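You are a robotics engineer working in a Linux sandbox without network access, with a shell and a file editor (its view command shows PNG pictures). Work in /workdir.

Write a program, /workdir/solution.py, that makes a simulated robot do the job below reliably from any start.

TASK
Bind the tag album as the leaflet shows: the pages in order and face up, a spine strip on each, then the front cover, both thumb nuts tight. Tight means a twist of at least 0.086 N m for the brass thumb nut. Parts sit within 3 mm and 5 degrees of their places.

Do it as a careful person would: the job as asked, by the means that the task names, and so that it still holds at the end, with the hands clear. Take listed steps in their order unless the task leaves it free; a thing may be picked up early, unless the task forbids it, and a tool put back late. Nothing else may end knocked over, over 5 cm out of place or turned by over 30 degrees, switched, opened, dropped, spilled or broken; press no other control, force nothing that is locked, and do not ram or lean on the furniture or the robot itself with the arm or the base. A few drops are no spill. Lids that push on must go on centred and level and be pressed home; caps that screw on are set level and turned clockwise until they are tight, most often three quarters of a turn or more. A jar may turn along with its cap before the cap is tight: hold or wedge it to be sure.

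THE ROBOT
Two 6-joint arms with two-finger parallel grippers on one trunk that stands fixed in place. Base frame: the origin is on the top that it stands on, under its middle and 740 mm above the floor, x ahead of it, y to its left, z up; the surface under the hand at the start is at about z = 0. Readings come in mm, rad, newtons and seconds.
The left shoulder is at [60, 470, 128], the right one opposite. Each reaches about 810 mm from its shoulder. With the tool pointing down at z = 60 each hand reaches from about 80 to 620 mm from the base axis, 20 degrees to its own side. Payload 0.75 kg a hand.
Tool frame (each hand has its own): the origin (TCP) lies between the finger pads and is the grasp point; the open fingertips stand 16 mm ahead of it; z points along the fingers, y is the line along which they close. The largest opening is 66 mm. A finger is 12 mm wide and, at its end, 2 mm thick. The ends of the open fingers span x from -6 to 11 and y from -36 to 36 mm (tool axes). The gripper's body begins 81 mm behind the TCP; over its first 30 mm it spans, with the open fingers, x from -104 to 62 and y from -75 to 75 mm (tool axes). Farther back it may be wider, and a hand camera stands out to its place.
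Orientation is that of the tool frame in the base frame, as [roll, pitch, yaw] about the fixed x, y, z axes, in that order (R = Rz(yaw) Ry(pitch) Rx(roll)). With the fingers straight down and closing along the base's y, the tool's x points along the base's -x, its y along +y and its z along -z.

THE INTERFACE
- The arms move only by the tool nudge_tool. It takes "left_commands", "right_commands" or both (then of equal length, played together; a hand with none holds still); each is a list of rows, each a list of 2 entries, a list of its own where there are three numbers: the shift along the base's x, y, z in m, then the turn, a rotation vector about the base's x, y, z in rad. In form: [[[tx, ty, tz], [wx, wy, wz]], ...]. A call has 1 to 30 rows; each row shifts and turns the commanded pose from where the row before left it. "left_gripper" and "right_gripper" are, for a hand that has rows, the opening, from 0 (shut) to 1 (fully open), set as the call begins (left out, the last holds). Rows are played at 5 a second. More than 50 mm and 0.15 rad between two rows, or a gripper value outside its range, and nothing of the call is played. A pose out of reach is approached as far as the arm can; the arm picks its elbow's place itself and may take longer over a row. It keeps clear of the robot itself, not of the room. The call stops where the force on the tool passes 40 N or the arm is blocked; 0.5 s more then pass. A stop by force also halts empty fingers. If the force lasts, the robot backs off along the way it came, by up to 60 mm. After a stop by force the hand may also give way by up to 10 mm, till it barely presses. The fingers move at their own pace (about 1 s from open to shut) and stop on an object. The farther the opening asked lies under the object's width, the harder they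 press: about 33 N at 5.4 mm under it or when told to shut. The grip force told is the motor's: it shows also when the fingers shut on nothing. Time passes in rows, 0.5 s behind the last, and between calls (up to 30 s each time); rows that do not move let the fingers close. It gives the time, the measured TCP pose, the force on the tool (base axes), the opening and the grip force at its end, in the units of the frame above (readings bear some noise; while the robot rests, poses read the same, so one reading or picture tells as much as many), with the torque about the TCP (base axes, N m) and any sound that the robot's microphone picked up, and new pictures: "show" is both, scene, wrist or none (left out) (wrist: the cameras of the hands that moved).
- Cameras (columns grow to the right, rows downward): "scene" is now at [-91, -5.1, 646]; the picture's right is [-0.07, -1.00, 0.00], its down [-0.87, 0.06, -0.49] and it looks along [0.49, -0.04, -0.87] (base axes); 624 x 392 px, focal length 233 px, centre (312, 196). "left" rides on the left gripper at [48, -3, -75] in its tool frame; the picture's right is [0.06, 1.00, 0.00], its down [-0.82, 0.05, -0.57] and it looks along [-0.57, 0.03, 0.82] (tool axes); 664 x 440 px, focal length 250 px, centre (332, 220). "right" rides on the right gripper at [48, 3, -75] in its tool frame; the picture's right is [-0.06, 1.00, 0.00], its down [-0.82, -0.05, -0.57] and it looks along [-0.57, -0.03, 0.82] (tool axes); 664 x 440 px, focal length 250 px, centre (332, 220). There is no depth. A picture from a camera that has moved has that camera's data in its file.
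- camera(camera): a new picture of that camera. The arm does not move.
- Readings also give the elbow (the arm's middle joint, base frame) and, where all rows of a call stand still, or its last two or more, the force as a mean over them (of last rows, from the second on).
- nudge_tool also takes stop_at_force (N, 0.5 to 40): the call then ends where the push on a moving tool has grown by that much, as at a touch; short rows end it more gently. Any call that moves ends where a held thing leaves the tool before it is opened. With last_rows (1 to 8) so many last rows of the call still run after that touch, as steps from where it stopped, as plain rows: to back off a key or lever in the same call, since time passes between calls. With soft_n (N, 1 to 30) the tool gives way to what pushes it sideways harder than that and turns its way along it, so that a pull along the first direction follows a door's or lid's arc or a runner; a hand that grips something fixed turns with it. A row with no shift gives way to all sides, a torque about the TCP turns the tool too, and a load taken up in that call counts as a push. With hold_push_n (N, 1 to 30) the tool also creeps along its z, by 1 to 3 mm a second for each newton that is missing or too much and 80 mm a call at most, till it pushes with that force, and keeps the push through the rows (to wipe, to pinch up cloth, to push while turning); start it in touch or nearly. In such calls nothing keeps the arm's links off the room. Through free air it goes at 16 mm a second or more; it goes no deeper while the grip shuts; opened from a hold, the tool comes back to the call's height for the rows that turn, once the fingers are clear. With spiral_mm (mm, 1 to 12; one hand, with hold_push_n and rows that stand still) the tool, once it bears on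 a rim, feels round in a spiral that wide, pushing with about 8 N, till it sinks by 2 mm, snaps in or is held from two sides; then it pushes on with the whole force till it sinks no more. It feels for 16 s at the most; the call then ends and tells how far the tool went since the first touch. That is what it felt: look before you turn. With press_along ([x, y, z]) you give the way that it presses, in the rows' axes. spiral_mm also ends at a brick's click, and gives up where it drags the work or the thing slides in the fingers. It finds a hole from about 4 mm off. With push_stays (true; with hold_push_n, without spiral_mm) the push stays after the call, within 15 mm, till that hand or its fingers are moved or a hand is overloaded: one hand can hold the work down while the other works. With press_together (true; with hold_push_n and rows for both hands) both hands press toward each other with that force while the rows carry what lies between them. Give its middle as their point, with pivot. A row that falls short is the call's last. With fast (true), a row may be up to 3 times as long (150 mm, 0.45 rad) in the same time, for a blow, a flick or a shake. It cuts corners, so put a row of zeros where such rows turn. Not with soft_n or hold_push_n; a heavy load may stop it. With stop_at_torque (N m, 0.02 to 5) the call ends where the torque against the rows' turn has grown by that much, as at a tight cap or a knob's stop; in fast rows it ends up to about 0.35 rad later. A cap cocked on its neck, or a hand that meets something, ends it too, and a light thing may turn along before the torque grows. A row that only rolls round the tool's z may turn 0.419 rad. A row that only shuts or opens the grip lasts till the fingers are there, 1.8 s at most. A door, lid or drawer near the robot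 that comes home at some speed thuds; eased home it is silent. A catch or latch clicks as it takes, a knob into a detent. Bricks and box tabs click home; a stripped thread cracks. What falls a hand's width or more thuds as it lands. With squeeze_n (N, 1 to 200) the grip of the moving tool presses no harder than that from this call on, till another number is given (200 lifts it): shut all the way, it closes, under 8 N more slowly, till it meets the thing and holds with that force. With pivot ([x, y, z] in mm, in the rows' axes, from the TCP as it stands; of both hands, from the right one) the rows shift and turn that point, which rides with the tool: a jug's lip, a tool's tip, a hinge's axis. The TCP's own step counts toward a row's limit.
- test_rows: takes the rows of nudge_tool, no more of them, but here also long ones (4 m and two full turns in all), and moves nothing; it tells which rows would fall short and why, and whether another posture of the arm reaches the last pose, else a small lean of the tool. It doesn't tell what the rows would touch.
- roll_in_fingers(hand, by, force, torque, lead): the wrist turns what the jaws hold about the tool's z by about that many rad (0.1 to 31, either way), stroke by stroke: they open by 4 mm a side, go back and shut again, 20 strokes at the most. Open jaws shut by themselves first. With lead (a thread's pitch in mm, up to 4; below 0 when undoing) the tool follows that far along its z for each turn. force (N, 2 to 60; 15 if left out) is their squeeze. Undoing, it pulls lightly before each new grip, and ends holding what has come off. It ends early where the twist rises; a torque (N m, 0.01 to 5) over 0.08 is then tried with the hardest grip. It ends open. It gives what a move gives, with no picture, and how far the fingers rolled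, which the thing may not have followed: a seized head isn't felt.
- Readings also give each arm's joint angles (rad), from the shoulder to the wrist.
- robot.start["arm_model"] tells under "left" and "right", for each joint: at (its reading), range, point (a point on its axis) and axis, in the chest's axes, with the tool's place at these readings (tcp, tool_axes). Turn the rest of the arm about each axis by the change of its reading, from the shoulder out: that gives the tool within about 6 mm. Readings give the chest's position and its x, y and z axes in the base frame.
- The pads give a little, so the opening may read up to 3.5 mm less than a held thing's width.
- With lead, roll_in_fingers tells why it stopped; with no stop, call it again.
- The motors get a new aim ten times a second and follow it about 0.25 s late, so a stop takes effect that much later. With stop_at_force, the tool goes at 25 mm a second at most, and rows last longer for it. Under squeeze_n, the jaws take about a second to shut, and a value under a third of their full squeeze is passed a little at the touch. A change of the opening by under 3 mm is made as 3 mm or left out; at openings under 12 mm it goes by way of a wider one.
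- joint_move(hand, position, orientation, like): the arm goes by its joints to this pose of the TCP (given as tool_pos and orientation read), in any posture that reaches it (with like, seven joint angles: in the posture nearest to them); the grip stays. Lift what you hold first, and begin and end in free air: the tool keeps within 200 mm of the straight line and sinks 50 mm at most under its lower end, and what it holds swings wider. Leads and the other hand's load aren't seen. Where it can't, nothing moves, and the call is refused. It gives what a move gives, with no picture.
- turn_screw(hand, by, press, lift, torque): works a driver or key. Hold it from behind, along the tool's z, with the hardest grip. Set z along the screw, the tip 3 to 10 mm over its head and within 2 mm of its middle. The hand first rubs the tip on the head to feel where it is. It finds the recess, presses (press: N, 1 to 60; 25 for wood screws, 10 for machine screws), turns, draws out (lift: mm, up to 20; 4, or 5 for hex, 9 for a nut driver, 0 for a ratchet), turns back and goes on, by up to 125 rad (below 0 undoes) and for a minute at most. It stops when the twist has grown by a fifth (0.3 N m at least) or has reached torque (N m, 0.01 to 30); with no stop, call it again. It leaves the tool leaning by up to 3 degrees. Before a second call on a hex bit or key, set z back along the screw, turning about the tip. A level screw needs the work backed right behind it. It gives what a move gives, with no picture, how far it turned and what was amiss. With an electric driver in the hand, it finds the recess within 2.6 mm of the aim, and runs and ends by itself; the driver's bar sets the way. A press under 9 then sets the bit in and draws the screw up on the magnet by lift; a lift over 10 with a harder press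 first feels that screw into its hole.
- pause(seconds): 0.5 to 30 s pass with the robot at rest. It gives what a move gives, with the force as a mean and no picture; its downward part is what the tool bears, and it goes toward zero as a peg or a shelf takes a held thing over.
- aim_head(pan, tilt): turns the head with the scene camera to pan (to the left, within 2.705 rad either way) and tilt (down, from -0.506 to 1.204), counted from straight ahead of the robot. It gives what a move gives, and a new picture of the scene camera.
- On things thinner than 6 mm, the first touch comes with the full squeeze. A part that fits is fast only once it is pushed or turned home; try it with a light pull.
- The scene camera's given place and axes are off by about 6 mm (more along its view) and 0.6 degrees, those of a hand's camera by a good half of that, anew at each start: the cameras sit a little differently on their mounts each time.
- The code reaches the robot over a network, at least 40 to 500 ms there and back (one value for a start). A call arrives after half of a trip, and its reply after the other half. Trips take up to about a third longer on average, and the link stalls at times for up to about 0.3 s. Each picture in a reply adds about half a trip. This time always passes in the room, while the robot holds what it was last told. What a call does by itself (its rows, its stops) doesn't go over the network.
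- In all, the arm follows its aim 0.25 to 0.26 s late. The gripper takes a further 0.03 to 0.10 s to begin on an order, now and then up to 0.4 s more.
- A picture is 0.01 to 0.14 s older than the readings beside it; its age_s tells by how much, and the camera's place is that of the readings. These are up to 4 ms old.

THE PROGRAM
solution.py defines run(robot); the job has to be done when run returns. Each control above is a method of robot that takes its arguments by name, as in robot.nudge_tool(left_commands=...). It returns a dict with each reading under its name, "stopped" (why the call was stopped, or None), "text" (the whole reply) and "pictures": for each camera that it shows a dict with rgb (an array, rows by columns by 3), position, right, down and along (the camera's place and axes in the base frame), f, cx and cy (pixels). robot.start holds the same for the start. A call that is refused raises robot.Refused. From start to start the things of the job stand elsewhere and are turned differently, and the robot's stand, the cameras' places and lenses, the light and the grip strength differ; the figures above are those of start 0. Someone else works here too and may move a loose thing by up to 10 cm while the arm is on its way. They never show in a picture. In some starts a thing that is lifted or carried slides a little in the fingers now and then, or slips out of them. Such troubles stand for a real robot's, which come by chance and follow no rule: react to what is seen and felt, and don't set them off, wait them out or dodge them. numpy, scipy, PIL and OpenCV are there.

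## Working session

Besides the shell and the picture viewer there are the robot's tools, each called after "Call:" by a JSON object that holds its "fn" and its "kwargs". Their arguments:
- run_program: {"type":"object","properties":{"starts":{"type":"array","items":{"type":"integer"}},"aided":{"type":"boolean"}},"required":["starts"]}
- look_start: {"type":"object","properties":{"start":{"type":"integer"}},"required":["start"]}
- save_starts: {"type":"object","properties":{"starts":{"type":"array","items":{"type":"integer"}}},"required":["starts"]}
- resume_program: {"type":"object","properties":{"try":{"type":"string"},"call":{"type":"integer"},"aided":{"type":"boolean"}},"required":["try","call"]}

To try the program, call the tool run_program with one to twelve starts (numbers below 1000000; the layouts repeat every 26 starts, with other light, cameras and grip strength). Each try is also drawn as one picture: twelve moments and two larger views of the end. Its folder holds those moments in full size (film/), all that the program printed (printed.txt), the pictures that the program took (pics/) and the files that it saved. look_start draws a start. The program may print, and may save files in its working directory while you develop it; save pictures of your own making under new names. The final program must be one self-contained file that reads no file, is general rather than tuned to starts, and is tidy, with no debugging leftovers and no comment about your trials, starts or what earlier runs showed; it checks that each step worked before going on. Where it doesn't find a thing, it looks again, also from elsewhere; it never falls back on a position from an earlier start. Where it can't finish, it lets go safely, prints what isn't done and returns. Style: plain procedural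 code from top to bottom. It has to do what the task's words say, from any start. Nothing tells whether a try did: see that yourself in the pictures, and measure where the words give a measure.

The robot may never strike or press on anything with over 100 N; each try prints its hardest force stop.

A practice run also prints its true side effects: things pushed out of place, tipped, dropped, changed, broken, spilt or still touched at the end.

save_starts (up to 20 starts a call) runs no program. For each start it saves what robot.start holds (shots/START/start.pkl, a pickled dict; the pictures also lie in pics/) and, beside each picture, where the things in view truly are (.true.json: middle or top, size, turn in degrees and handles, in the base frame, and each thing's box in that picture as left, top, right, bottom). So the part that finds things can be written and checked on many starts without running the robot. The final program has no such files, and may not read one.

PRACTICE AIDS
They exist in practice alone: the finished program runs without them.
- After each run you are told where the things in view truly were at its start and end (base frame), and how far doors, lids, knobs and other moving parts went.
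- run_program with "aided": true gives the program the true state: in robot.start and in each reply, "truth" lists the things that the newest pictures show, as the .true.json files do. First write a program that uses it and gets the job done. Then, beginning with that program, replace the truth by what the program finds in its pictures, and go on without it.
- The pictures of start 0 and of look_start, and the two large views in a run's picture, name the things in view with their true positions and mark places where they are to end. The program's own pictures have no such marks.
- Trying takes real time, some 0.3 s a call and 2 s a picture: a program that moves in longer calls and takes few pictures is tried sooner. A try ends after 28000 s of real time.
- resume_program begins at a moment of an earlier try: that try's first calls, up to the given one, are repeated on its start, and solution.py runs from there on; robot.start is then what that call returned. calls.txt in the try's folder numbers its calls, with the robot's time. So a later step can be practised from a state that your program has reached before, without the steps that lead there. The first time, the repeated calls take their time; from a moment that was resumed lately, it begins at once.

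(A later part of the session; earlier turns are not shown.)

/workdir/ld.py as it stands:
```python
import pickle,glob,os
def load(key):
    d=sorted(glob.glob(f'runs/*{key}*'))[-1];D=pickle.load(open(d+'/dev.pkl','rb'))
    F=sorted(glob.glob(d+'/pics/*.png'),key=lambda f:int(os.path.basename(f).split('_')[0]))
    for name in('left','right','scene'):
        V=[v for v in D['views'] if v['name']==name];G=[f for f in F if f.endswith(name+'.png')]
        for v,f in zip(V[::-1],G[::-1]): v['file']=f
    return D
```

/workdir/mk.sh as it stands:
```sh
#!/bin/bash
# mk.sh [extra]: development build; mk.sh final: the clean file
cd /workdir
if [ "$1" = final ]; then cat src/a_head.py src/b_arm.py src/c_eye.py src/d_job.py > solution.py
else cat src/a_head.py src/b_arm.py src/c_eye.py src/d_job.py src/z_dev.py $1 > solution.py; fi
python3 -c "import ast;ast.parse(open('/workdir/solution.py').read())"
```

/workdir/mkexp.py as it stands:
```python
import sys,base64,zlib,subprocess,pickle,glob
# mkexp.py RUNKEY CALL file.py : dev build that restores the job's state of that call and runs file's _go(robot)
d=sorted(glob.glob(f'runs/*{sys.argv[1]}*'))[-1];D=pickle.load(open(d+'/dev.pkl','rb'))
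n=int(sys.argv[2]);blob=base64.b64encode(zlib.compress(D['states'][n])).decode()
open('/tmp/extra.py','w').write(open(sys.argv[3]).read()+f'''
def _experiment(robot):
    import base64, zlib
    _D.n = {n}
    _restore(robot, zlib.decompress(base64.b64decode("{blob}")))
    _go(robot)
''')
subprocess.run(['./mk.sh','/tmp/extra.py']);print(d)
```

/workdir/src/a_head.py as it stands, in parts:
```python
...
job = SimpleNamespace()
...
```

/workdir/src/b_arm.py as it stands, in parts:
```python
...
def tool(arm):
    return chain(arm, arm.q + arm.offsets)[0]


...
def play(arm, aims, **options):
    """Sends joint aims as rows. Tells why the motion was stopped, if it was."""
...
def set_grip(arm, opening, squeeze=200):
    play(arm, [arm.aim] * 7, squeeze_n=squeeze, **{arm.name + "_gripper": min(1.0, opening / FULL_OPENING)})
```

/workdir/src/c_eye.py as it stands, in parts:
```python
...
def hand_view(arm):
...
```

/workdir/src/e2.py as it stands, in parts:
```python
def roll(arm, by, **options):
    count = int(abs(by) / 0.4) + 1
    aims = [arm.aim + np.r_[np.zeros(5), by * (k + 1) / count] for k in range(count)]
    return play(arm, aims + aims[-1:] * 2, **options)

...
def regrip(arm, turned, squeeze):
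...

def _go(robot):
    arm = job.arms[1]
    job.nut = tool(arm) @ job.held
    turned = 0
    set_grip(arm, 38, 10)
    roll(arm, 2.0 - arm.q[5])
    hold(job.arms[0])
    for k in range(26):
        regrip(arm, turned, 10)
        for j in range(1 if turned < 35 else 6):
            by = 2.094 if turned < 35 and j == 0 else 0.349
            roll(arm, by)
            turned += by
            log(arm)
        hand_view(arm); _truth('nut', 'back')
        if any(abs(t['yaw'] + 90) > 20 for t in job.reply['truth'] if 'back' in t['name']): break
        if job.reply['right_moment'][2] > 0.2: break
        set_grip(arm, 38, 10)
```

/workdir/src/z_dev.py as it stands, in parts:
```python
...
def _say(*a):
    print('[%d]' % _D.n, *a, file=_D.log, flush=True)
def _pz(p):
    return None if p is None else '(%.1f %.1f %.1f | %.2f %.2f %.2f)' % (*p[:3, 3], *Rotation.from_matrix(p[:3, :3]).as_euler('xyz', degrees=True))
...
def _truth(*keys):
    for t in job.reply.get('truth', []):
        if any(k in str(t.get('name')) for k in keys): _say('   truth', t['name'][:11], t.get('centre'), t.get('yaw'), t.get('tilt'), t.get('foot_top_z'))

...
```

```bash
cd /workdir; cut -c1-150 runs/023_start3/dev.txt | grep -v "295.0, -320\|  nut \[" | sed -n '/turned 33.5/,$p' | grep -v "lag\|^ " | head -60; python3 sh.py 023_ 657,671,686,694 1.5 2 170,60,500,330; python3 -c "
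from ld import load
D=load('023_');print([(v['n'],v['name']) for v in D['views']][-14:], list(D['states'])[-8:])"
```

```text
[636] == mark turned 33.5
[639]    truth album back  [153.0, -3.0, 22.0] -91.0 0 [0.0, 45.0]
[639]    truth brass thumb [169.0, -45.0, 43.0] 47.0 0 [37.0, 50.0]
[642]    miss [-0.55  0.19 -1.18] [-0.66  0.03 -0.  ]
[642]    truth album back  [153.0, -3.0, 22.0] -91.0 0 [0.0, 45.0]
[642]    truth brass thumb [169.0, -45.0, 43.0] 47.0 0 [37.0, 50.0]
[642] == mark turned 35.6
[650]    truth album back  [153.0, -3.0, 22.0] -91.0 0 [0.0, 45.0]
[650]    truth brass thumb [169.0, -45.0, 43.0] -61.0 0 [37.0, 50.0]
[653]    miss [-0.38 -0.4  -1.5 ] [-0.87  0.17 -0.  ]
[657]    miss [0.   0.44 1.21] [ 0.24 -0.18 -0.  ]
[657]    truth album back  [153.0, -3.0, 22.0] -91.0 0 [0.0, 45.0]
[657]    truth brass thumb [169.0, -45.0, 43.0] -61.0 0 [37.0, 50.0]
[657] == mark turned 37.7
[665]    truth album back  [151.0, -4.0, 23.0] -93.0 0 [0.0, 45.0]
[665]    truth brass thumb [166.0, -46.0, 43.0] -72.0 0 [37.0, 50.0]
[668]    miss [-0.66 -3.22 -1.83] [-0.12 -0.15  0.  ]
[671]    miss [-0.19 -0.35 -0.27] [ 0.32 -0.11 -0.  ]
[671]    truth album back  [151.0, -4.0, 22.0] -93.0 0 [0.0, 45.0]
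[671]    truth brass thumb [166.0, -46.0, 43.0] -72.0 0 [37.0, 50.0]
[671] == mark turned 39.8
[679]    truth album back  [151.0, -3.0, 22.0] -93.0 0 [0.0, 45.0]
[679]    truth brass thumb [167.0, -46.0, 43.0] -75.0 0 [37.0, 50.0]
[682]    miss [-0.16 -0.37 -1.83] [-0.14 -0.23  0.  ]
[686]    miss [-0.27  0.74  0.4 ] [ 0.12 -0.21  0.  ]
[686]    truth album back  [151.0, -3.0, 22.0] -93.0 0 [0.0, 45.0]
[686]    truth brass thumb [167.0, -46.0, 43.0] -75.0 0 [37.0, 50.0]
[686] == mark turned 41.9
[692] nudge_tool {} stopped in row 3 (right hand): the held thing left the tool; the commanded pose is now the measured one 
[694]    truth album back  [153.0, -10.0, 23.0] -93.0 0 [0.0, 45.0]
[694]    truth brass thumb [168.0, -52.0, 43.0] -88.0 0 [37.0, 50.0]
[697] Traceback (most recent call last):
IndexError: list index out of range

[(636, 'right'), (639, 'right'), (642, 'right'), (650, 'right'), (653, 'right'), (657, 'right'), (665, 'right'), (668, 'right'), (671, 'right'), (679, 'right'), (682, 'right'), (686, 'right'), (694, 'right'), (697, 'right')] [624, 630, 636, 642, 657, 671, 686, 697]
```

View /workdir/runs/023_start3/film.png

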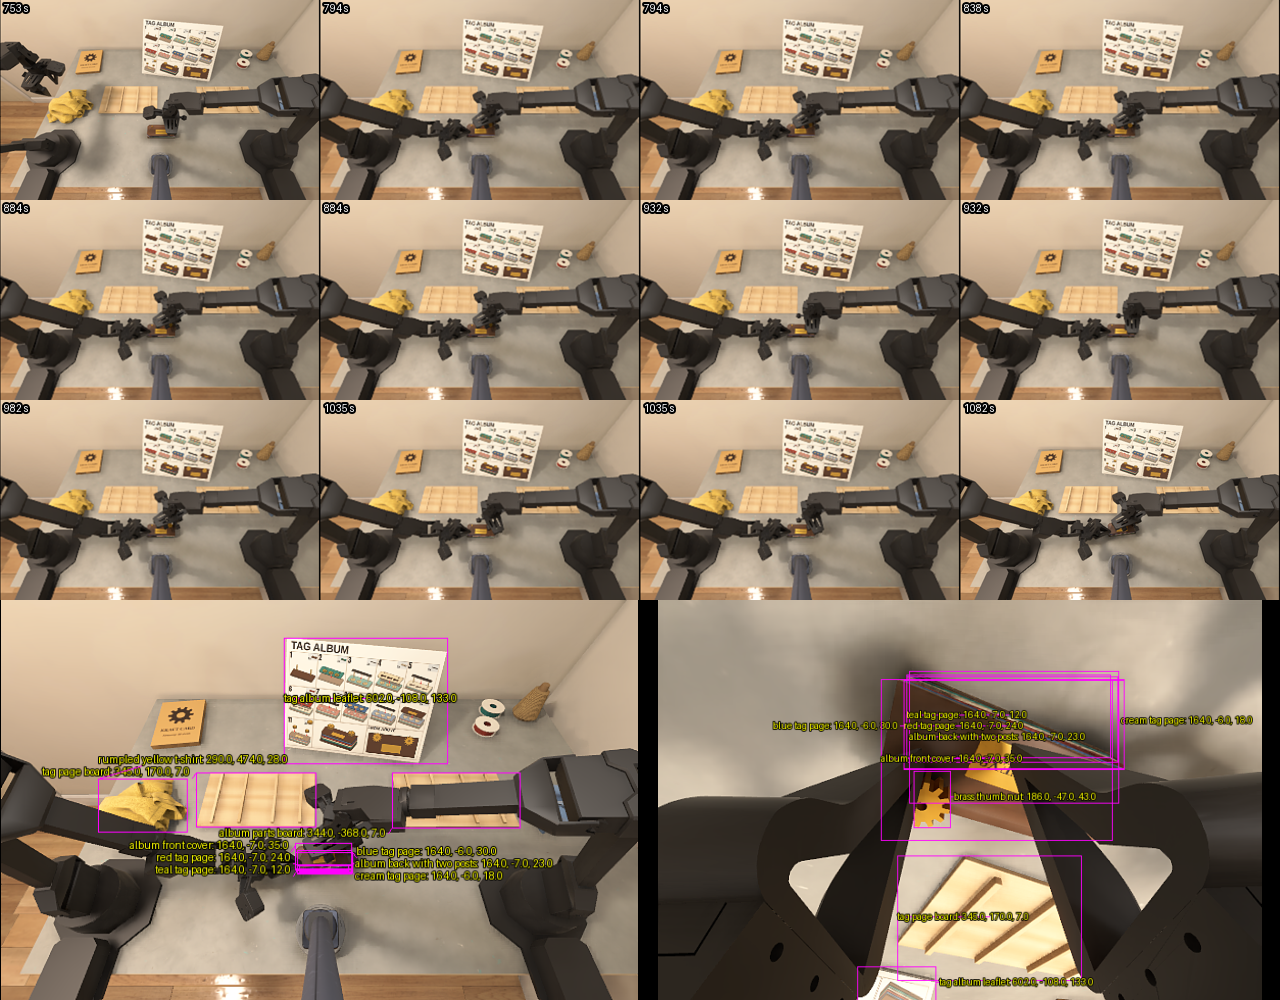

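```bash
cd /workdir && python3 - <<'EOF'
s=open('src/e2.py').read()
s=s[:s.index('def _go(')]
open('src/e2lib.py','w').write(s)
open('src/e3.py','w').write(s+'''
def _go(robot):
    arm = job.arms[1]
    turned = job.turned
    set_grip(arm, 0, 200)
    for k in range(2):
        for j in range(15):
            roll(arm, 0.14)
            turned += 0.14
            M = []
            for _ in range(5):
                play(arm, [arm.aim]); M.append((job.reply['right_moment'][2], arm.aim[5] - arm.q[5]))
            hand_view(arm)
            T = [t for t in job.reply['truth'] if 'nut' in t['name'] and t['centre'][2] > 30]
            _say('%.2f' % turned, 'M', np.array(M)[:, 0], '%.3f lag %.4f' % tuple(np.mean(M, axis=0)), 'open', arm.opening, job.reply['right_finger_force'], _pz(tool(arm)), T and (T[0]['yaw'], T[0]['centre']))
            if arm.opening < 21.5: break
        set_grip(arm, 38, 10)
        regrip(arm, turned, 200)
''')
EOF
python3 mkexp.py 023_ 642 src/e3.py
```

```text
runs/023_start3
```

Call:
{"fn": "resume_program", "kwargs": {"try": "023_start3", "call": 642, "aided": true}}

```text
start 3: the program ran to its end; ended at 1206 s after 230 calls; force stops 0; side effects: album front is still touched; album nut is still touched; picture: runs/024_start3/film.png
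truly, at the start (base frame, mm): album back with two posts middle [347.0, -69.0, 23.0], turned 34.0 degrees; black spine strip middle [281.0, -448.0, 16.0], turned -90.0 degrees; teal tag page middle [388.0, 90.0, 17.0], turned -90.0 degrees; black spine strip middle [323.0, -448.0, 16.0], turned -90.0 degrees; cream tag page middle [302.0, 250.0, 17.0], turned -90.0 degrees; black spine strip middle [365.0, -448.0, 16.0], turned -90.0 degrees; red tag page middle [388.0, 250.0, 17.0], turned -90.0 degrees; black spine strip middle [407.0, -448.0, 16.0], turned -90.0 degrees; blue tag page middle [302.0, 90.0, 17.0], turned -90.0 degrees; album front cover middle [386.0, -288.0, 16.0], turned -90.0 degrees; brass thumb nut middle [295.0, -256.0, 13.0], turned -90.0 degrees; brass thumb nut middle [296.0, -320.0, 13.0], turned -90.0 degrees; tag page board middle [345.0, 170.0, 7.0], turned -90.0 degrees; tag album leaflet middle [602.0, -108.0, 133.0], turned -99.0 degrees; album parts board middle [344.0, -368.0, 7.0], turned -90.0 degrees
truly, at the end (base frame, mm): album back with two posts middle [150.0, -5.0, 23.0], turned -96.0 degrees; teal tag page middle [150.0, -5.0, 12.0], turned -96.0 degrees; cream tag page middle [150.0, -5.0, 18.0], turned -96.0 degrees; red tag page middle [150.0, -5.0, 24.0], turned -96.0 degrees; blue tag page middle [150.0, -5.0, 30.0], turned -97.0 degrees; album front cover middle [149.0, -6.0, 35.0], turned -97.0 degrees; brass thumb nut middle [162.0, -49.0, 43.0], turned -162.0 degrees; brass thumb nut middle [295.0, -320.0, 13.0], turned -90.0 degrees; tag page board middle [345.0, 170.0, 7.0], turned -90.0 degrees; album parts board middle [344.0, -368.0, 7.0], turned -90.0 degrees; tag album leaflet middle [602.0,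 -108.0, 133.0], turned -99.0 degrees; rumpled yellow t-shirt middle [290.0, 474.0, 28.0], its own corners (two of the hem, then the upper outer ends) [[227.0, 492.0, 2.0], [256.0, 405.0, 2.0], [286.0, 378.0, 1.0], [246.0, 556.0, 1.0]], the middle of its top edge [389.0, 453.0, 2.0], 20% lying open
```

```bash
cd /workdir && cut -c1-190 runs/024_start3/dev.txt | grep -v "295.0, -320\|  nut \[" | head -60
```

```text
[650] 35.74 M [0.05 0.05 0.05 0.05 0.08] 0.056 lag 0.0072 open 23.4 33.0 (173.1 -46.0 56.6 | 179.41 0.40 -156.51) (40.0, [169.0, -45.0, 44.0])
[657] 35.88 M [0.07 0.06 0.07 0.07 0.05] 0.064 lag 0.0055 open 23.4 32.5 (173.0 -46.1 56.6 | 179.41 0.35 -164.60) (32.0, [169.0, -45.0, 43.0])
[664] 36.02 M [0.06 0.06 0.04 0.04 0.06] 0.052 lag 0.0044 open 23.4 33.3 (172.8 -46.2 56.6 | 179.45 0.29 -172.62) (24.0, [169.0, -45.0, 43.0])
[671] 36.16 M [0.1  0.1  0.1  0.09 0.07] 0.092 lag 0.0034 open 23.4 33.6 (173.0 -46.1 56.6 | 179.43 0.20 179.29) (16.0, [169.0, -45.0, 43.0])
[678] 36.30 M [0.09 0.08 0.13 0.09 0.1 ] 0.098 lag 0.0062 open 23.4 33.3 (172.7 -46.3 56.7 | 179.51 -0.11 171.27) (8.0, [168.0, -45.0, 43.0])
[685] 36.44 M [0.07 0.11 0.08 0.07 0.07] 0.080 lag 0.0130 open 23.4 33.2 (172.8 -46.3 56.7 | 179.45 -0.21 163.36) (0.0, [169.0, -45.0, 43.0])
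[692] 36.58 M [0.05 0.06 0.07 0.07 0.04] 0.058 lag 0.0071 open 23.4 33.3 (172.8 -46.4 56.7 | 179.45 -0.19 155.28) (-8.0, [169.0, -45.0, 43.0])
[699] 36.72 M [0.1  0.1  0.09 0.07 0.05] 0.082 lag 0.0089 open 23.4 32.8 (172.9 -46.3 56.6 | 179.40 -0.29 147.38) (-16.0, [169.0, -45.0, 43.0])
[706] 36.86 M [0.09 0.06 0.09 0.05 0.05] 0.068 lag 0.0090 open 23.4 33.0 (172.9 -46.4 56.7 | 179.51 -0.43 139.30) (-24.0, [169.0, -45.0, 43.0])
[713] 37.00 M [0.08 0.07 0.04 0.08 0.09] 0.072 lag 0.0056 open 23.4 32.6 (172.9 -46.4 56.7 | 179.48 -0.35 131.17) (-33.0, [169.0, -45.0, 43.0])
[720] 37.14 M [0.06 0.06 0.07 0.09 0.08] 0.072 lag 0.0067 open 23.4 32.7 (172.9 -46.4 56.6 | 179.51 -0.56 123.21) (-41.0, [169.0, -45.0, 43.0])
[727] 37.28 M [0.08 0.09 0.08 0.11 0.09] 0.090 lag 0.0031 open 23.4 33.1 (172.9 -46.4 56.6 | 179.55 -0.68 115.02) (-49.0, [169.0, -45.0, 43.0])
[734] 37.42 M [0.12 0.13 0.11 0.08 0.13] 0.114 lag 0.0094 open 23.4 32.7 (172.1 -46.5 56.8 | 179.88 -0.64 107.28) (-57.0, [168.0, -45.0, 43.0])
[741] 37.56 M [0.08 0.11 0.06 0.07 0.12] 0.088 lag 0.0055 open 23.4 32.3 (172.2 -46.5 56.6 | 179.93 -0.77 99.03) (-65.0, [169.0, -45.0, 43.0])
[748] 37.70 M [0.11 0.07 0.08 0.08 0.14] 0.096 lag 0.0082 open 23.4 33.0 (172.2 -46.5 56.7 | -179.97 -0.69 91.19) (-73.0, [169.0, -45.0, 43.0])
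[751]    miss [-0.72  0.42 -1.87] [-0.67  0.16 -0.  ]
[755]    miss [-0.64 -1.78  1.52] [-0.49  0.07 -0.  ]
[758]    miss [-0.1  -0.05  0.59] [ 0.08 -0.14  0.  ]
[758]    truth album back  [152.0, -3.0, 22.0] -91.0 0 [0.0, 45.0]
[758]    truth brass thumb [168.0, -45.0, 43.0] -73.0 0 [37.0, 50.0]
[758] == mark turned 37.7
[766] 37.84 M [0.13 0.11 0.17 0.1  0.1 ] 0.122 lag 0.0034 open 23.0 32.6 (171.4 -45.9 55.3 | -179.93 -0.37 -156.49) (-80.0, [168.0, -45.0, 44.0])
[773] 37.98 M [0.11 0.1  0.12 0.12 0.11] 0.112 lag 0.0098 open 23.0 33.4 (171.2 -45.9 55.4 | -179.93 -0.41 -164.17) (-88.0, [168.0, -45.0, 44.0])
[780] 38.12 M [0.08 0.1  0.12 0.09 0.09] 0.096 lag 0.0015 open 23.0 32.5 (171.1 -45.9 55.4 | -179.88 -0.25 -172.60) (-96.0, [168.0, -45.0, 44.0])
[787] 38.26 M [0.16 0.09 0.13 0.13 0.12] 0.126 lag 0.0096 open 23.0 33.1 (170.7 -46.0 55.5 | -179.79 -0.39 179.76) (-104.0, [167.0, -45.0, 44.0])
[794] 38.40 M [0.13 0.17 0.15 0.18 0.15] 0.156 lag 0.0110 open 23.0 33.3 (170.1 -46.3 55.7 | -179.77 -0.46 171.79) (-112.0, [167.0, -45.0, 44.0])
[801] 38.54 M [0.1  0.12 0.12 0.08 0.12] 0.108 lag 0.0064 open 23.0 32.9 (170.0 -46.3 55.8 | -179.75 -0.36 163.59) (-120.0, [167.0, -45.0, 44.0])
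[808] 38.68 M [0.1  0.14 0.11 0.13 0.12] 0.120 lag 0.0154 open 23.0 33.6 (169.2 -46.3 56.0 | -179.55 -0.50 155.91) (-127.0, [166.0, -45.0, 44.0])
[815] 38.82 M [0.14 0.09 0.14 0.09 0.12] 0.116 lag 0.0147 open 23.0 32.8 (168.9 -46.2 56.0 | -179.63 -0.43 147.88) (-134.0, [166.0, -45.0, 44.0])
[822] 38.96 M [0.17 0.13 0.12 0.13 0.18] 0.146 lag 0.0098 open 23.4 32.9 (168.5 -45.7 56.1 | -179.69 -0.34 139.86) (-141.0, [165.0, -45.0, 44.0])
[829] 39.10 M [0.11 0.15 0.16 0.13 0.11] 0.132 lag 0.0136 open 23.4 33.7 (167.4 -46.0 57.2 | -179.33 -0.38 131.90) (-148.0, [164.0, -46.0, 45.0])
[836] 39.24 M [0.13 0.13 0.17 0.14 0.14] 0.142 lag 0.0123 open 23.4 33.1 (167.9 -45.5 56.9 | -179.46 -0.37 123.77) (-154.0, [165.0, -46.0, 45.0])
[843] 39.38 M [0.13 0.14 0.14 0.14 0.11] 0.132 lag 0.0064 open 23.7 33.6 (166.2 -44.8 57.5 | -179.46 -0.25 115.81) (-157.0, [164.0, -46.0, 45.0])
[850] 39.52 M [0.13 0.11 0.14 0.11 0.14] 0.126 lag 0.0120 open 23.0 33.0 (166.5 -43.1 57.5 | -179.61 -0.66 108.02) (-157.0, [164.0, -46.0, 46.0])
[857] 39.66 M [0.14 0.12 0.12 0.12 0.14] 0.128 lag 0.0116 open 22.7 33.5 (166.2 -42.5 57.8 | -179.63 -0.79 100.00) (-160.0, [163.0, -47.0, 46.0])
[864] 39.80 M [0.18 0.12 0.09 0.16 0.13] 0.136 lag 0.0078 open 22.4 33.0 (165.3 -41.8 58.0 | -179.46 -0.82 91.87) (-162.0, [162.0, -48.0, 46.0])
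[867]    miss [-5.16 -4.74 -3.8 ] [-0.07  0.   -0.  ]
[871]    miss [0.19 0.9  0.77] [ 0.54 -0.37 -0.  ]
[871]    truth album back  [150.0, -5.0, 22.0] -96.0 0 [0.0, 45.0]
[871]    truth brass thumb [162.0, -49.0, 43.0] -162.0 0 [37.0, 50.0]
[871] == mark turned 39.8
```

```bash
cd /workdir && cat src/e2lib.py > src/e3.py && cat >> src/e3.py <<'EOF'
def _go(robot):
    arm = job.arms[1]
    turned = job.turned
    set_grip(arm, 0, 200)
    T = 0.05
    for k in range(2):
        q0 = arm.q[5]
        for j in range(22):
            roll(arm, -0.015)
            m0 = job.reply['right_moment'][2]
            aims = [arm.aim + np.r_[np.zeros(5), 0.02 * (i + 1)] for i in range(12)]
            stop = play(arm, aims, stop_at_torque=T)
            r = job.reply
            _say('%.2f T %.3f' % (turned + arm.q[5] - q0, T), bool(stop), m0, r['right_moment'], r['right_ft_force'], r['left_ft_force'], arm.opening, _pz(tool(arm)))
            T = T + 0.02 if stop else max(0.02, T - 0.005)
            if arm.opening < 21.5 or arm.q[5] > 2.75: break
        turned += arm.q[5] - q0
        hand_view(arm); _truth('nut', 'back')
        set_grip(arm, 38, 10)
        if k == 0: regrip(arm, turned, 200)
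EOF
python3 mkexp.py 023_ 642 src/e3.py
```

```text
runs/023_start3
```

Call:
{"fn": "resume_program", "kwargs": {"try": "023_start3", "call": 642, "aided": true}}

```text
start 3: the program ran to its end; ended at 1138 s after 54 calls; force stops 0; side effects: none; picture: runs/025_start3/film.png
truly, at the start (base frame, mm): album back with two posts middle [347.0, -69.0, 23.0], turned 34.0 degrees; black spine strip middle [281.0, -448.0, 16.0], turned -90.0 degrees; teal tag page middle [388.0, 90.0, 17.0], turned -90.0 degrees; black spine strip middle [323.0, -448.0, 16.0], turned -90.0 degrees; cream tag page middle [302.0, 250.0, 17.0], turned -90.0 degrees; black spine strip middle [365.0, -448.0, 16.0], turned -90.0 degrees; red tag page middle [388.0, 250.0, 17.0], turned -90.0 degrees; black spine strip middle [407.0, -448.0, 16.0], turned -90.0 degrees; blue tag page middle [302.0, 90.0, 17.0], turned -90.0 degrees; album front cover middle [386.0, -288.0, 16.0], turned -90.0 degrees; brass thumb nut middle [295.0, -256.0, 13.0], turned -90.0 degrees; brass thumb nut middle [296.0, -320.0, 13.0], turned -90.0 degrees; tag page board middle [345.0, 170.0, 7.0], turned -90.0 degrees; tag album leaflet middle [602.0, -108.0, 133.0], turned -99.0 degrees; album parts board middle [344.0, -368.0, 7.0], turned -90.0 degrees
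truly, at the end (base frame, mm): album back with two posts middle [205.0, -16.0, 23.0], turned -165.0 degrees; teal tag page middle [205.0, -16.0, 12.0], turned -164.0 degrees; cream tag page middle [206.0, -16.0, 18.0], turned -164.0 degrees; red tag page middle [206.0, -16.0, 24.0], turned -164.0 degrees; blue tag page middle [206.0, -16.0, 30.0], turned -165.0 degrees; album front cover middle [205.0, -16.0, 35.0], turned -165.0 degrees; brass thumb nut middle [169.0, -43.0, 43.0], turned 173.0 degrees; brass thumb nut middle [295.0, -320.0, 13.0], turned -90.0 degrees; tag page board middle [350.0, 169.0, 7.0], turned -88.0 degrees; album parts board middle [344.0, -368.0, 7.0], turned -90.0 degrees; tag album leaflet middle [602.0, -108.0, 133.0], turned -99.0 degrees; rumpled yellow t-shirt middle [290.0, 474.0, 28.0], its own corners (two of the hem, then the upper outer ends) [[227.0, 492.0, 2.0], [256.0, 405.0, 2.0], [286.0, 378.0, 1.0], [246.0, 556.0, 1.0]], the middle of its top edge [389.0, 453.0, 2.0], 20% lying open
```

```bash
cd /workdir && cut -c1-190 runs/025_start3/dev.txt | grep -v "295.0, -320\|  nut \[" > /tmp/x; grep -m1 nudge_tool /tmp/x; grep -v nudge_tool /tmp/x | head -60
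```

```text
[655] nudge_tool {'stop_at_torque': 0.02500000000000001} stopped in row 7 (right hand): the torque grew by the amount asked; the commanded pose is now the measured one 
[645] 35.81 T 0.050 False -0.08 [0.1, 0.06, 0.05] [0.4, -0.9, -0.5] [-0.4, 0.5, 10.2] 23.4 (173.3 -45.9 56.6 | 179.40 0.47 -161.62)
[647] 36.03 T 0.045 False -0.04 [0.12, -0.13, 0.09] [-0.2, -1.4, 0.3] [-0.5, -0.3, 9.6] 23.4 (173.0 -46.1 56.6 | 179.35 0.12 -174.34)
[649] 36.26 T 0.040 False -0.05 [0.1, 0.08, 0.08] [0.3, -2.1, 0.4] [0.3, -0.2, 9.8] 23.4 (173.1 -46.2 56.6 | 179.37 0.01 172.70)
[651] 36.49 T 0.035 False -0.01 [0.08, 0.0, 0.04] [0.4, -0.6, 0.9] [0.1, 0.6, 8.8] 23.4 (172.9 -46.4 56.6 | 179.43 -0.16 159.69)
[653] 36.72 T 0.030 False -0.04 [0.19, -0.06, 0.09] [-1.8, -5.3, -0.5] [0.3, -0.7, 10.1] 23.4 (172.7 -46.3 56.7 | 179.67 -0.21 146.46)
[655] 36.82 T 0.025 True -0.04 [0.01, 0.02, -0.14] [0.8, 1.0, -0.7] [-1.7, 2.0, 2.0] 23.4 (173.0 -46.4 56.8 | 179.76 -0.18 140.56)
[657] 37.02 T 0.045 False -0.06 [-0.06, 0.0, 0.1] [0.1, 1.3, 1.1] [-0.3, 0.1, -0.4] 23.4 (172.4 -46.4 56.7 | 179.91 -0.39 128.87)
[659] 37.10 T 0.040 True -0.07 [-0.11, 0.0, -0.05] [0.6, 1.9, 0.9] [-1.4, 1.1, 0.0] 23.4 (172.4 -46.3 56.6 | 179.86 -0.33 124.58)
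[661] 37.26 T 0.060 True -0.07 [-0.11, 0.07, -0.18] [0.2, 1.5, 2.3] [-0.8, 1.0, 1.0] 23.4 (172.3 -46.5 56.6 | 179.84 -0.40 115.48)
[663] 37.47 T 0.080 False -0.1 [-0.12, 0.07, 0.06] [1.0, -0.1, 0.2] [-0.7, -0.1, 0.1] 23.4 (171.2 -46.1 56.8 | 179.88 -0.40 103.68)
[665] 37.69 T 0.075 True -0.06 [-0.18, 0.05, -0.01] [0.4, 1.2, 2.2] [0.1, 1.0, -0.5] 23.4 (171.8 -46.4 56.7 | -180.00 -0.40 90.80)
[666]    truth album back  [157.0, -1.0, 23.0] -98.0 0 [0.0, 45.0]
[666]    truth brass thumb [168.0, -45.0, 43.0] -74.0 0 [37.0, 50.0]
[669]    miss [-1.04 -0.13 -1.38] [-0.76  0.43 -0.  ]
[669]    truth album back  [157.0, -1.0, 23.0] -98.0 0 [0.0, 45.0]
[669]    truth brass thumb [168.0, -45.0, 43.0] -74.0 0 [37.0, 50.0]
[669] == mark turned 37.7
[672] 37.72 T 0.095 True -0.12 [-0.17, 0.11, -0.04] [0.4, 1.6, 2.5] [0.2, -0.3, 0.6] 23.4 (172.4 -45.5 56.7 | 179.56 0.70 -150.38)
[674] 37.83 T 0.115 True -0.1 [-0.21, 0.06, -0.11] [0.4, 2.1, 2.0] [-0.7, 0.1, 0.4] 23.4 (172.8 -45.4 56.8 | 179.53 0.80 -156.29)
[676] 38.03 T 0.135 False -0.09 [-0.13, -0.12, 0.13] [0.4, 0.3, -0.1] [-0.2, -1.4, -0.3] 23.4 (172.8 -45.3 56.7 | 179.20 0.66 -167.98)
[678] 38.25 T 0.130 False 0.04 [-0.17, -0.09, 0.13] [1.4, 0.4, 0.0] [-0.1, -0.2, 0.4] 23.4 (173.8 -45.8 56.7 | 179.16 0.59 179.06)
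[680] 38.49 T 0.125 False 0.05 [-0.13, -0.11, 0.11] [0.4, -0.4, -0.1] [0.3, 0.5, 1.1] 23.4 (174.6 -46.1 56.7 | 179.01 0.33 165.65)
[682] 38.70 T 0.120 False -0.03 [-0.11, -0.07, 0.1] [0.3, -1.8, -0.1] [0.4, 0.0, 0.9] 23.4 (174.4 -46.3 56.6 | 179.06 0.10 153.11)
[684] 38.93 T 0.115 False -0.03 [-0.13, -0.11, 0.14] [0.7, -0.6, 0.9] [-0.5, -0.1, 0.4] 23.4 (174.2 -46.1 56.6 | 179.03 -0.23 140.11)
[686] 39.15 T 0.110 False -0.03 [-0.09, -0.13, 0.1] [-0.5, 1.5, 0.1] [0.4, 0.2, -0.1] 23.4 (173.3 -45.4 56.7 | 179.27 -0.68 127.39)
[688] 39.38 T 0.105 False 0.05 [-0.21, -0.02, 0.1] [0.3, -0.9, 1.7] [0.4, 0.4, 0.5] 23.4 (173.6 -45.4 56.6 | 179.29 -0.79 114.28)
[690] 39.52 T 0.100 True -0.03 [-0.18, 0.06, -0.01] [0.5, 2.1, 2.1] [0.0, -0.9, 1.1] 23.4 (173.3 -45.0 56.6 | 179.45 -0.91 106.43)
[692] 39.61 T 0.120 True -0.04 [-0.15, 0.1, -0.08] [-0.5, 3.6, 1.2] [0.2, -0.1, 0.0] 23.4 (173.2 -45.0 56.6 | 179.43 -0.94 101.51)
[694] 39.67 T 0.140 True -0.12 [-0.14, 0.07, -0.15] [1.2, 1.4, 0.5] [-0.2, -0.3, 1.2] 23.4 (173.3 -45.2 56.6 | 179.48 -0.92 97.62)
[695]    truth album back  [205.0, -16.0, 23.0] -165.0 0 [0.0, 45.0]
[695]    truth brass thumb [169.0, -43.0, 43.0] 173.0 0 [37.0, 50.0]
```

```bash
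cd /workdir; python3 sh.py 024_ 766,808,829,836,843,857 2.2 3 230,130,440,300
```

```text
(no output)
```

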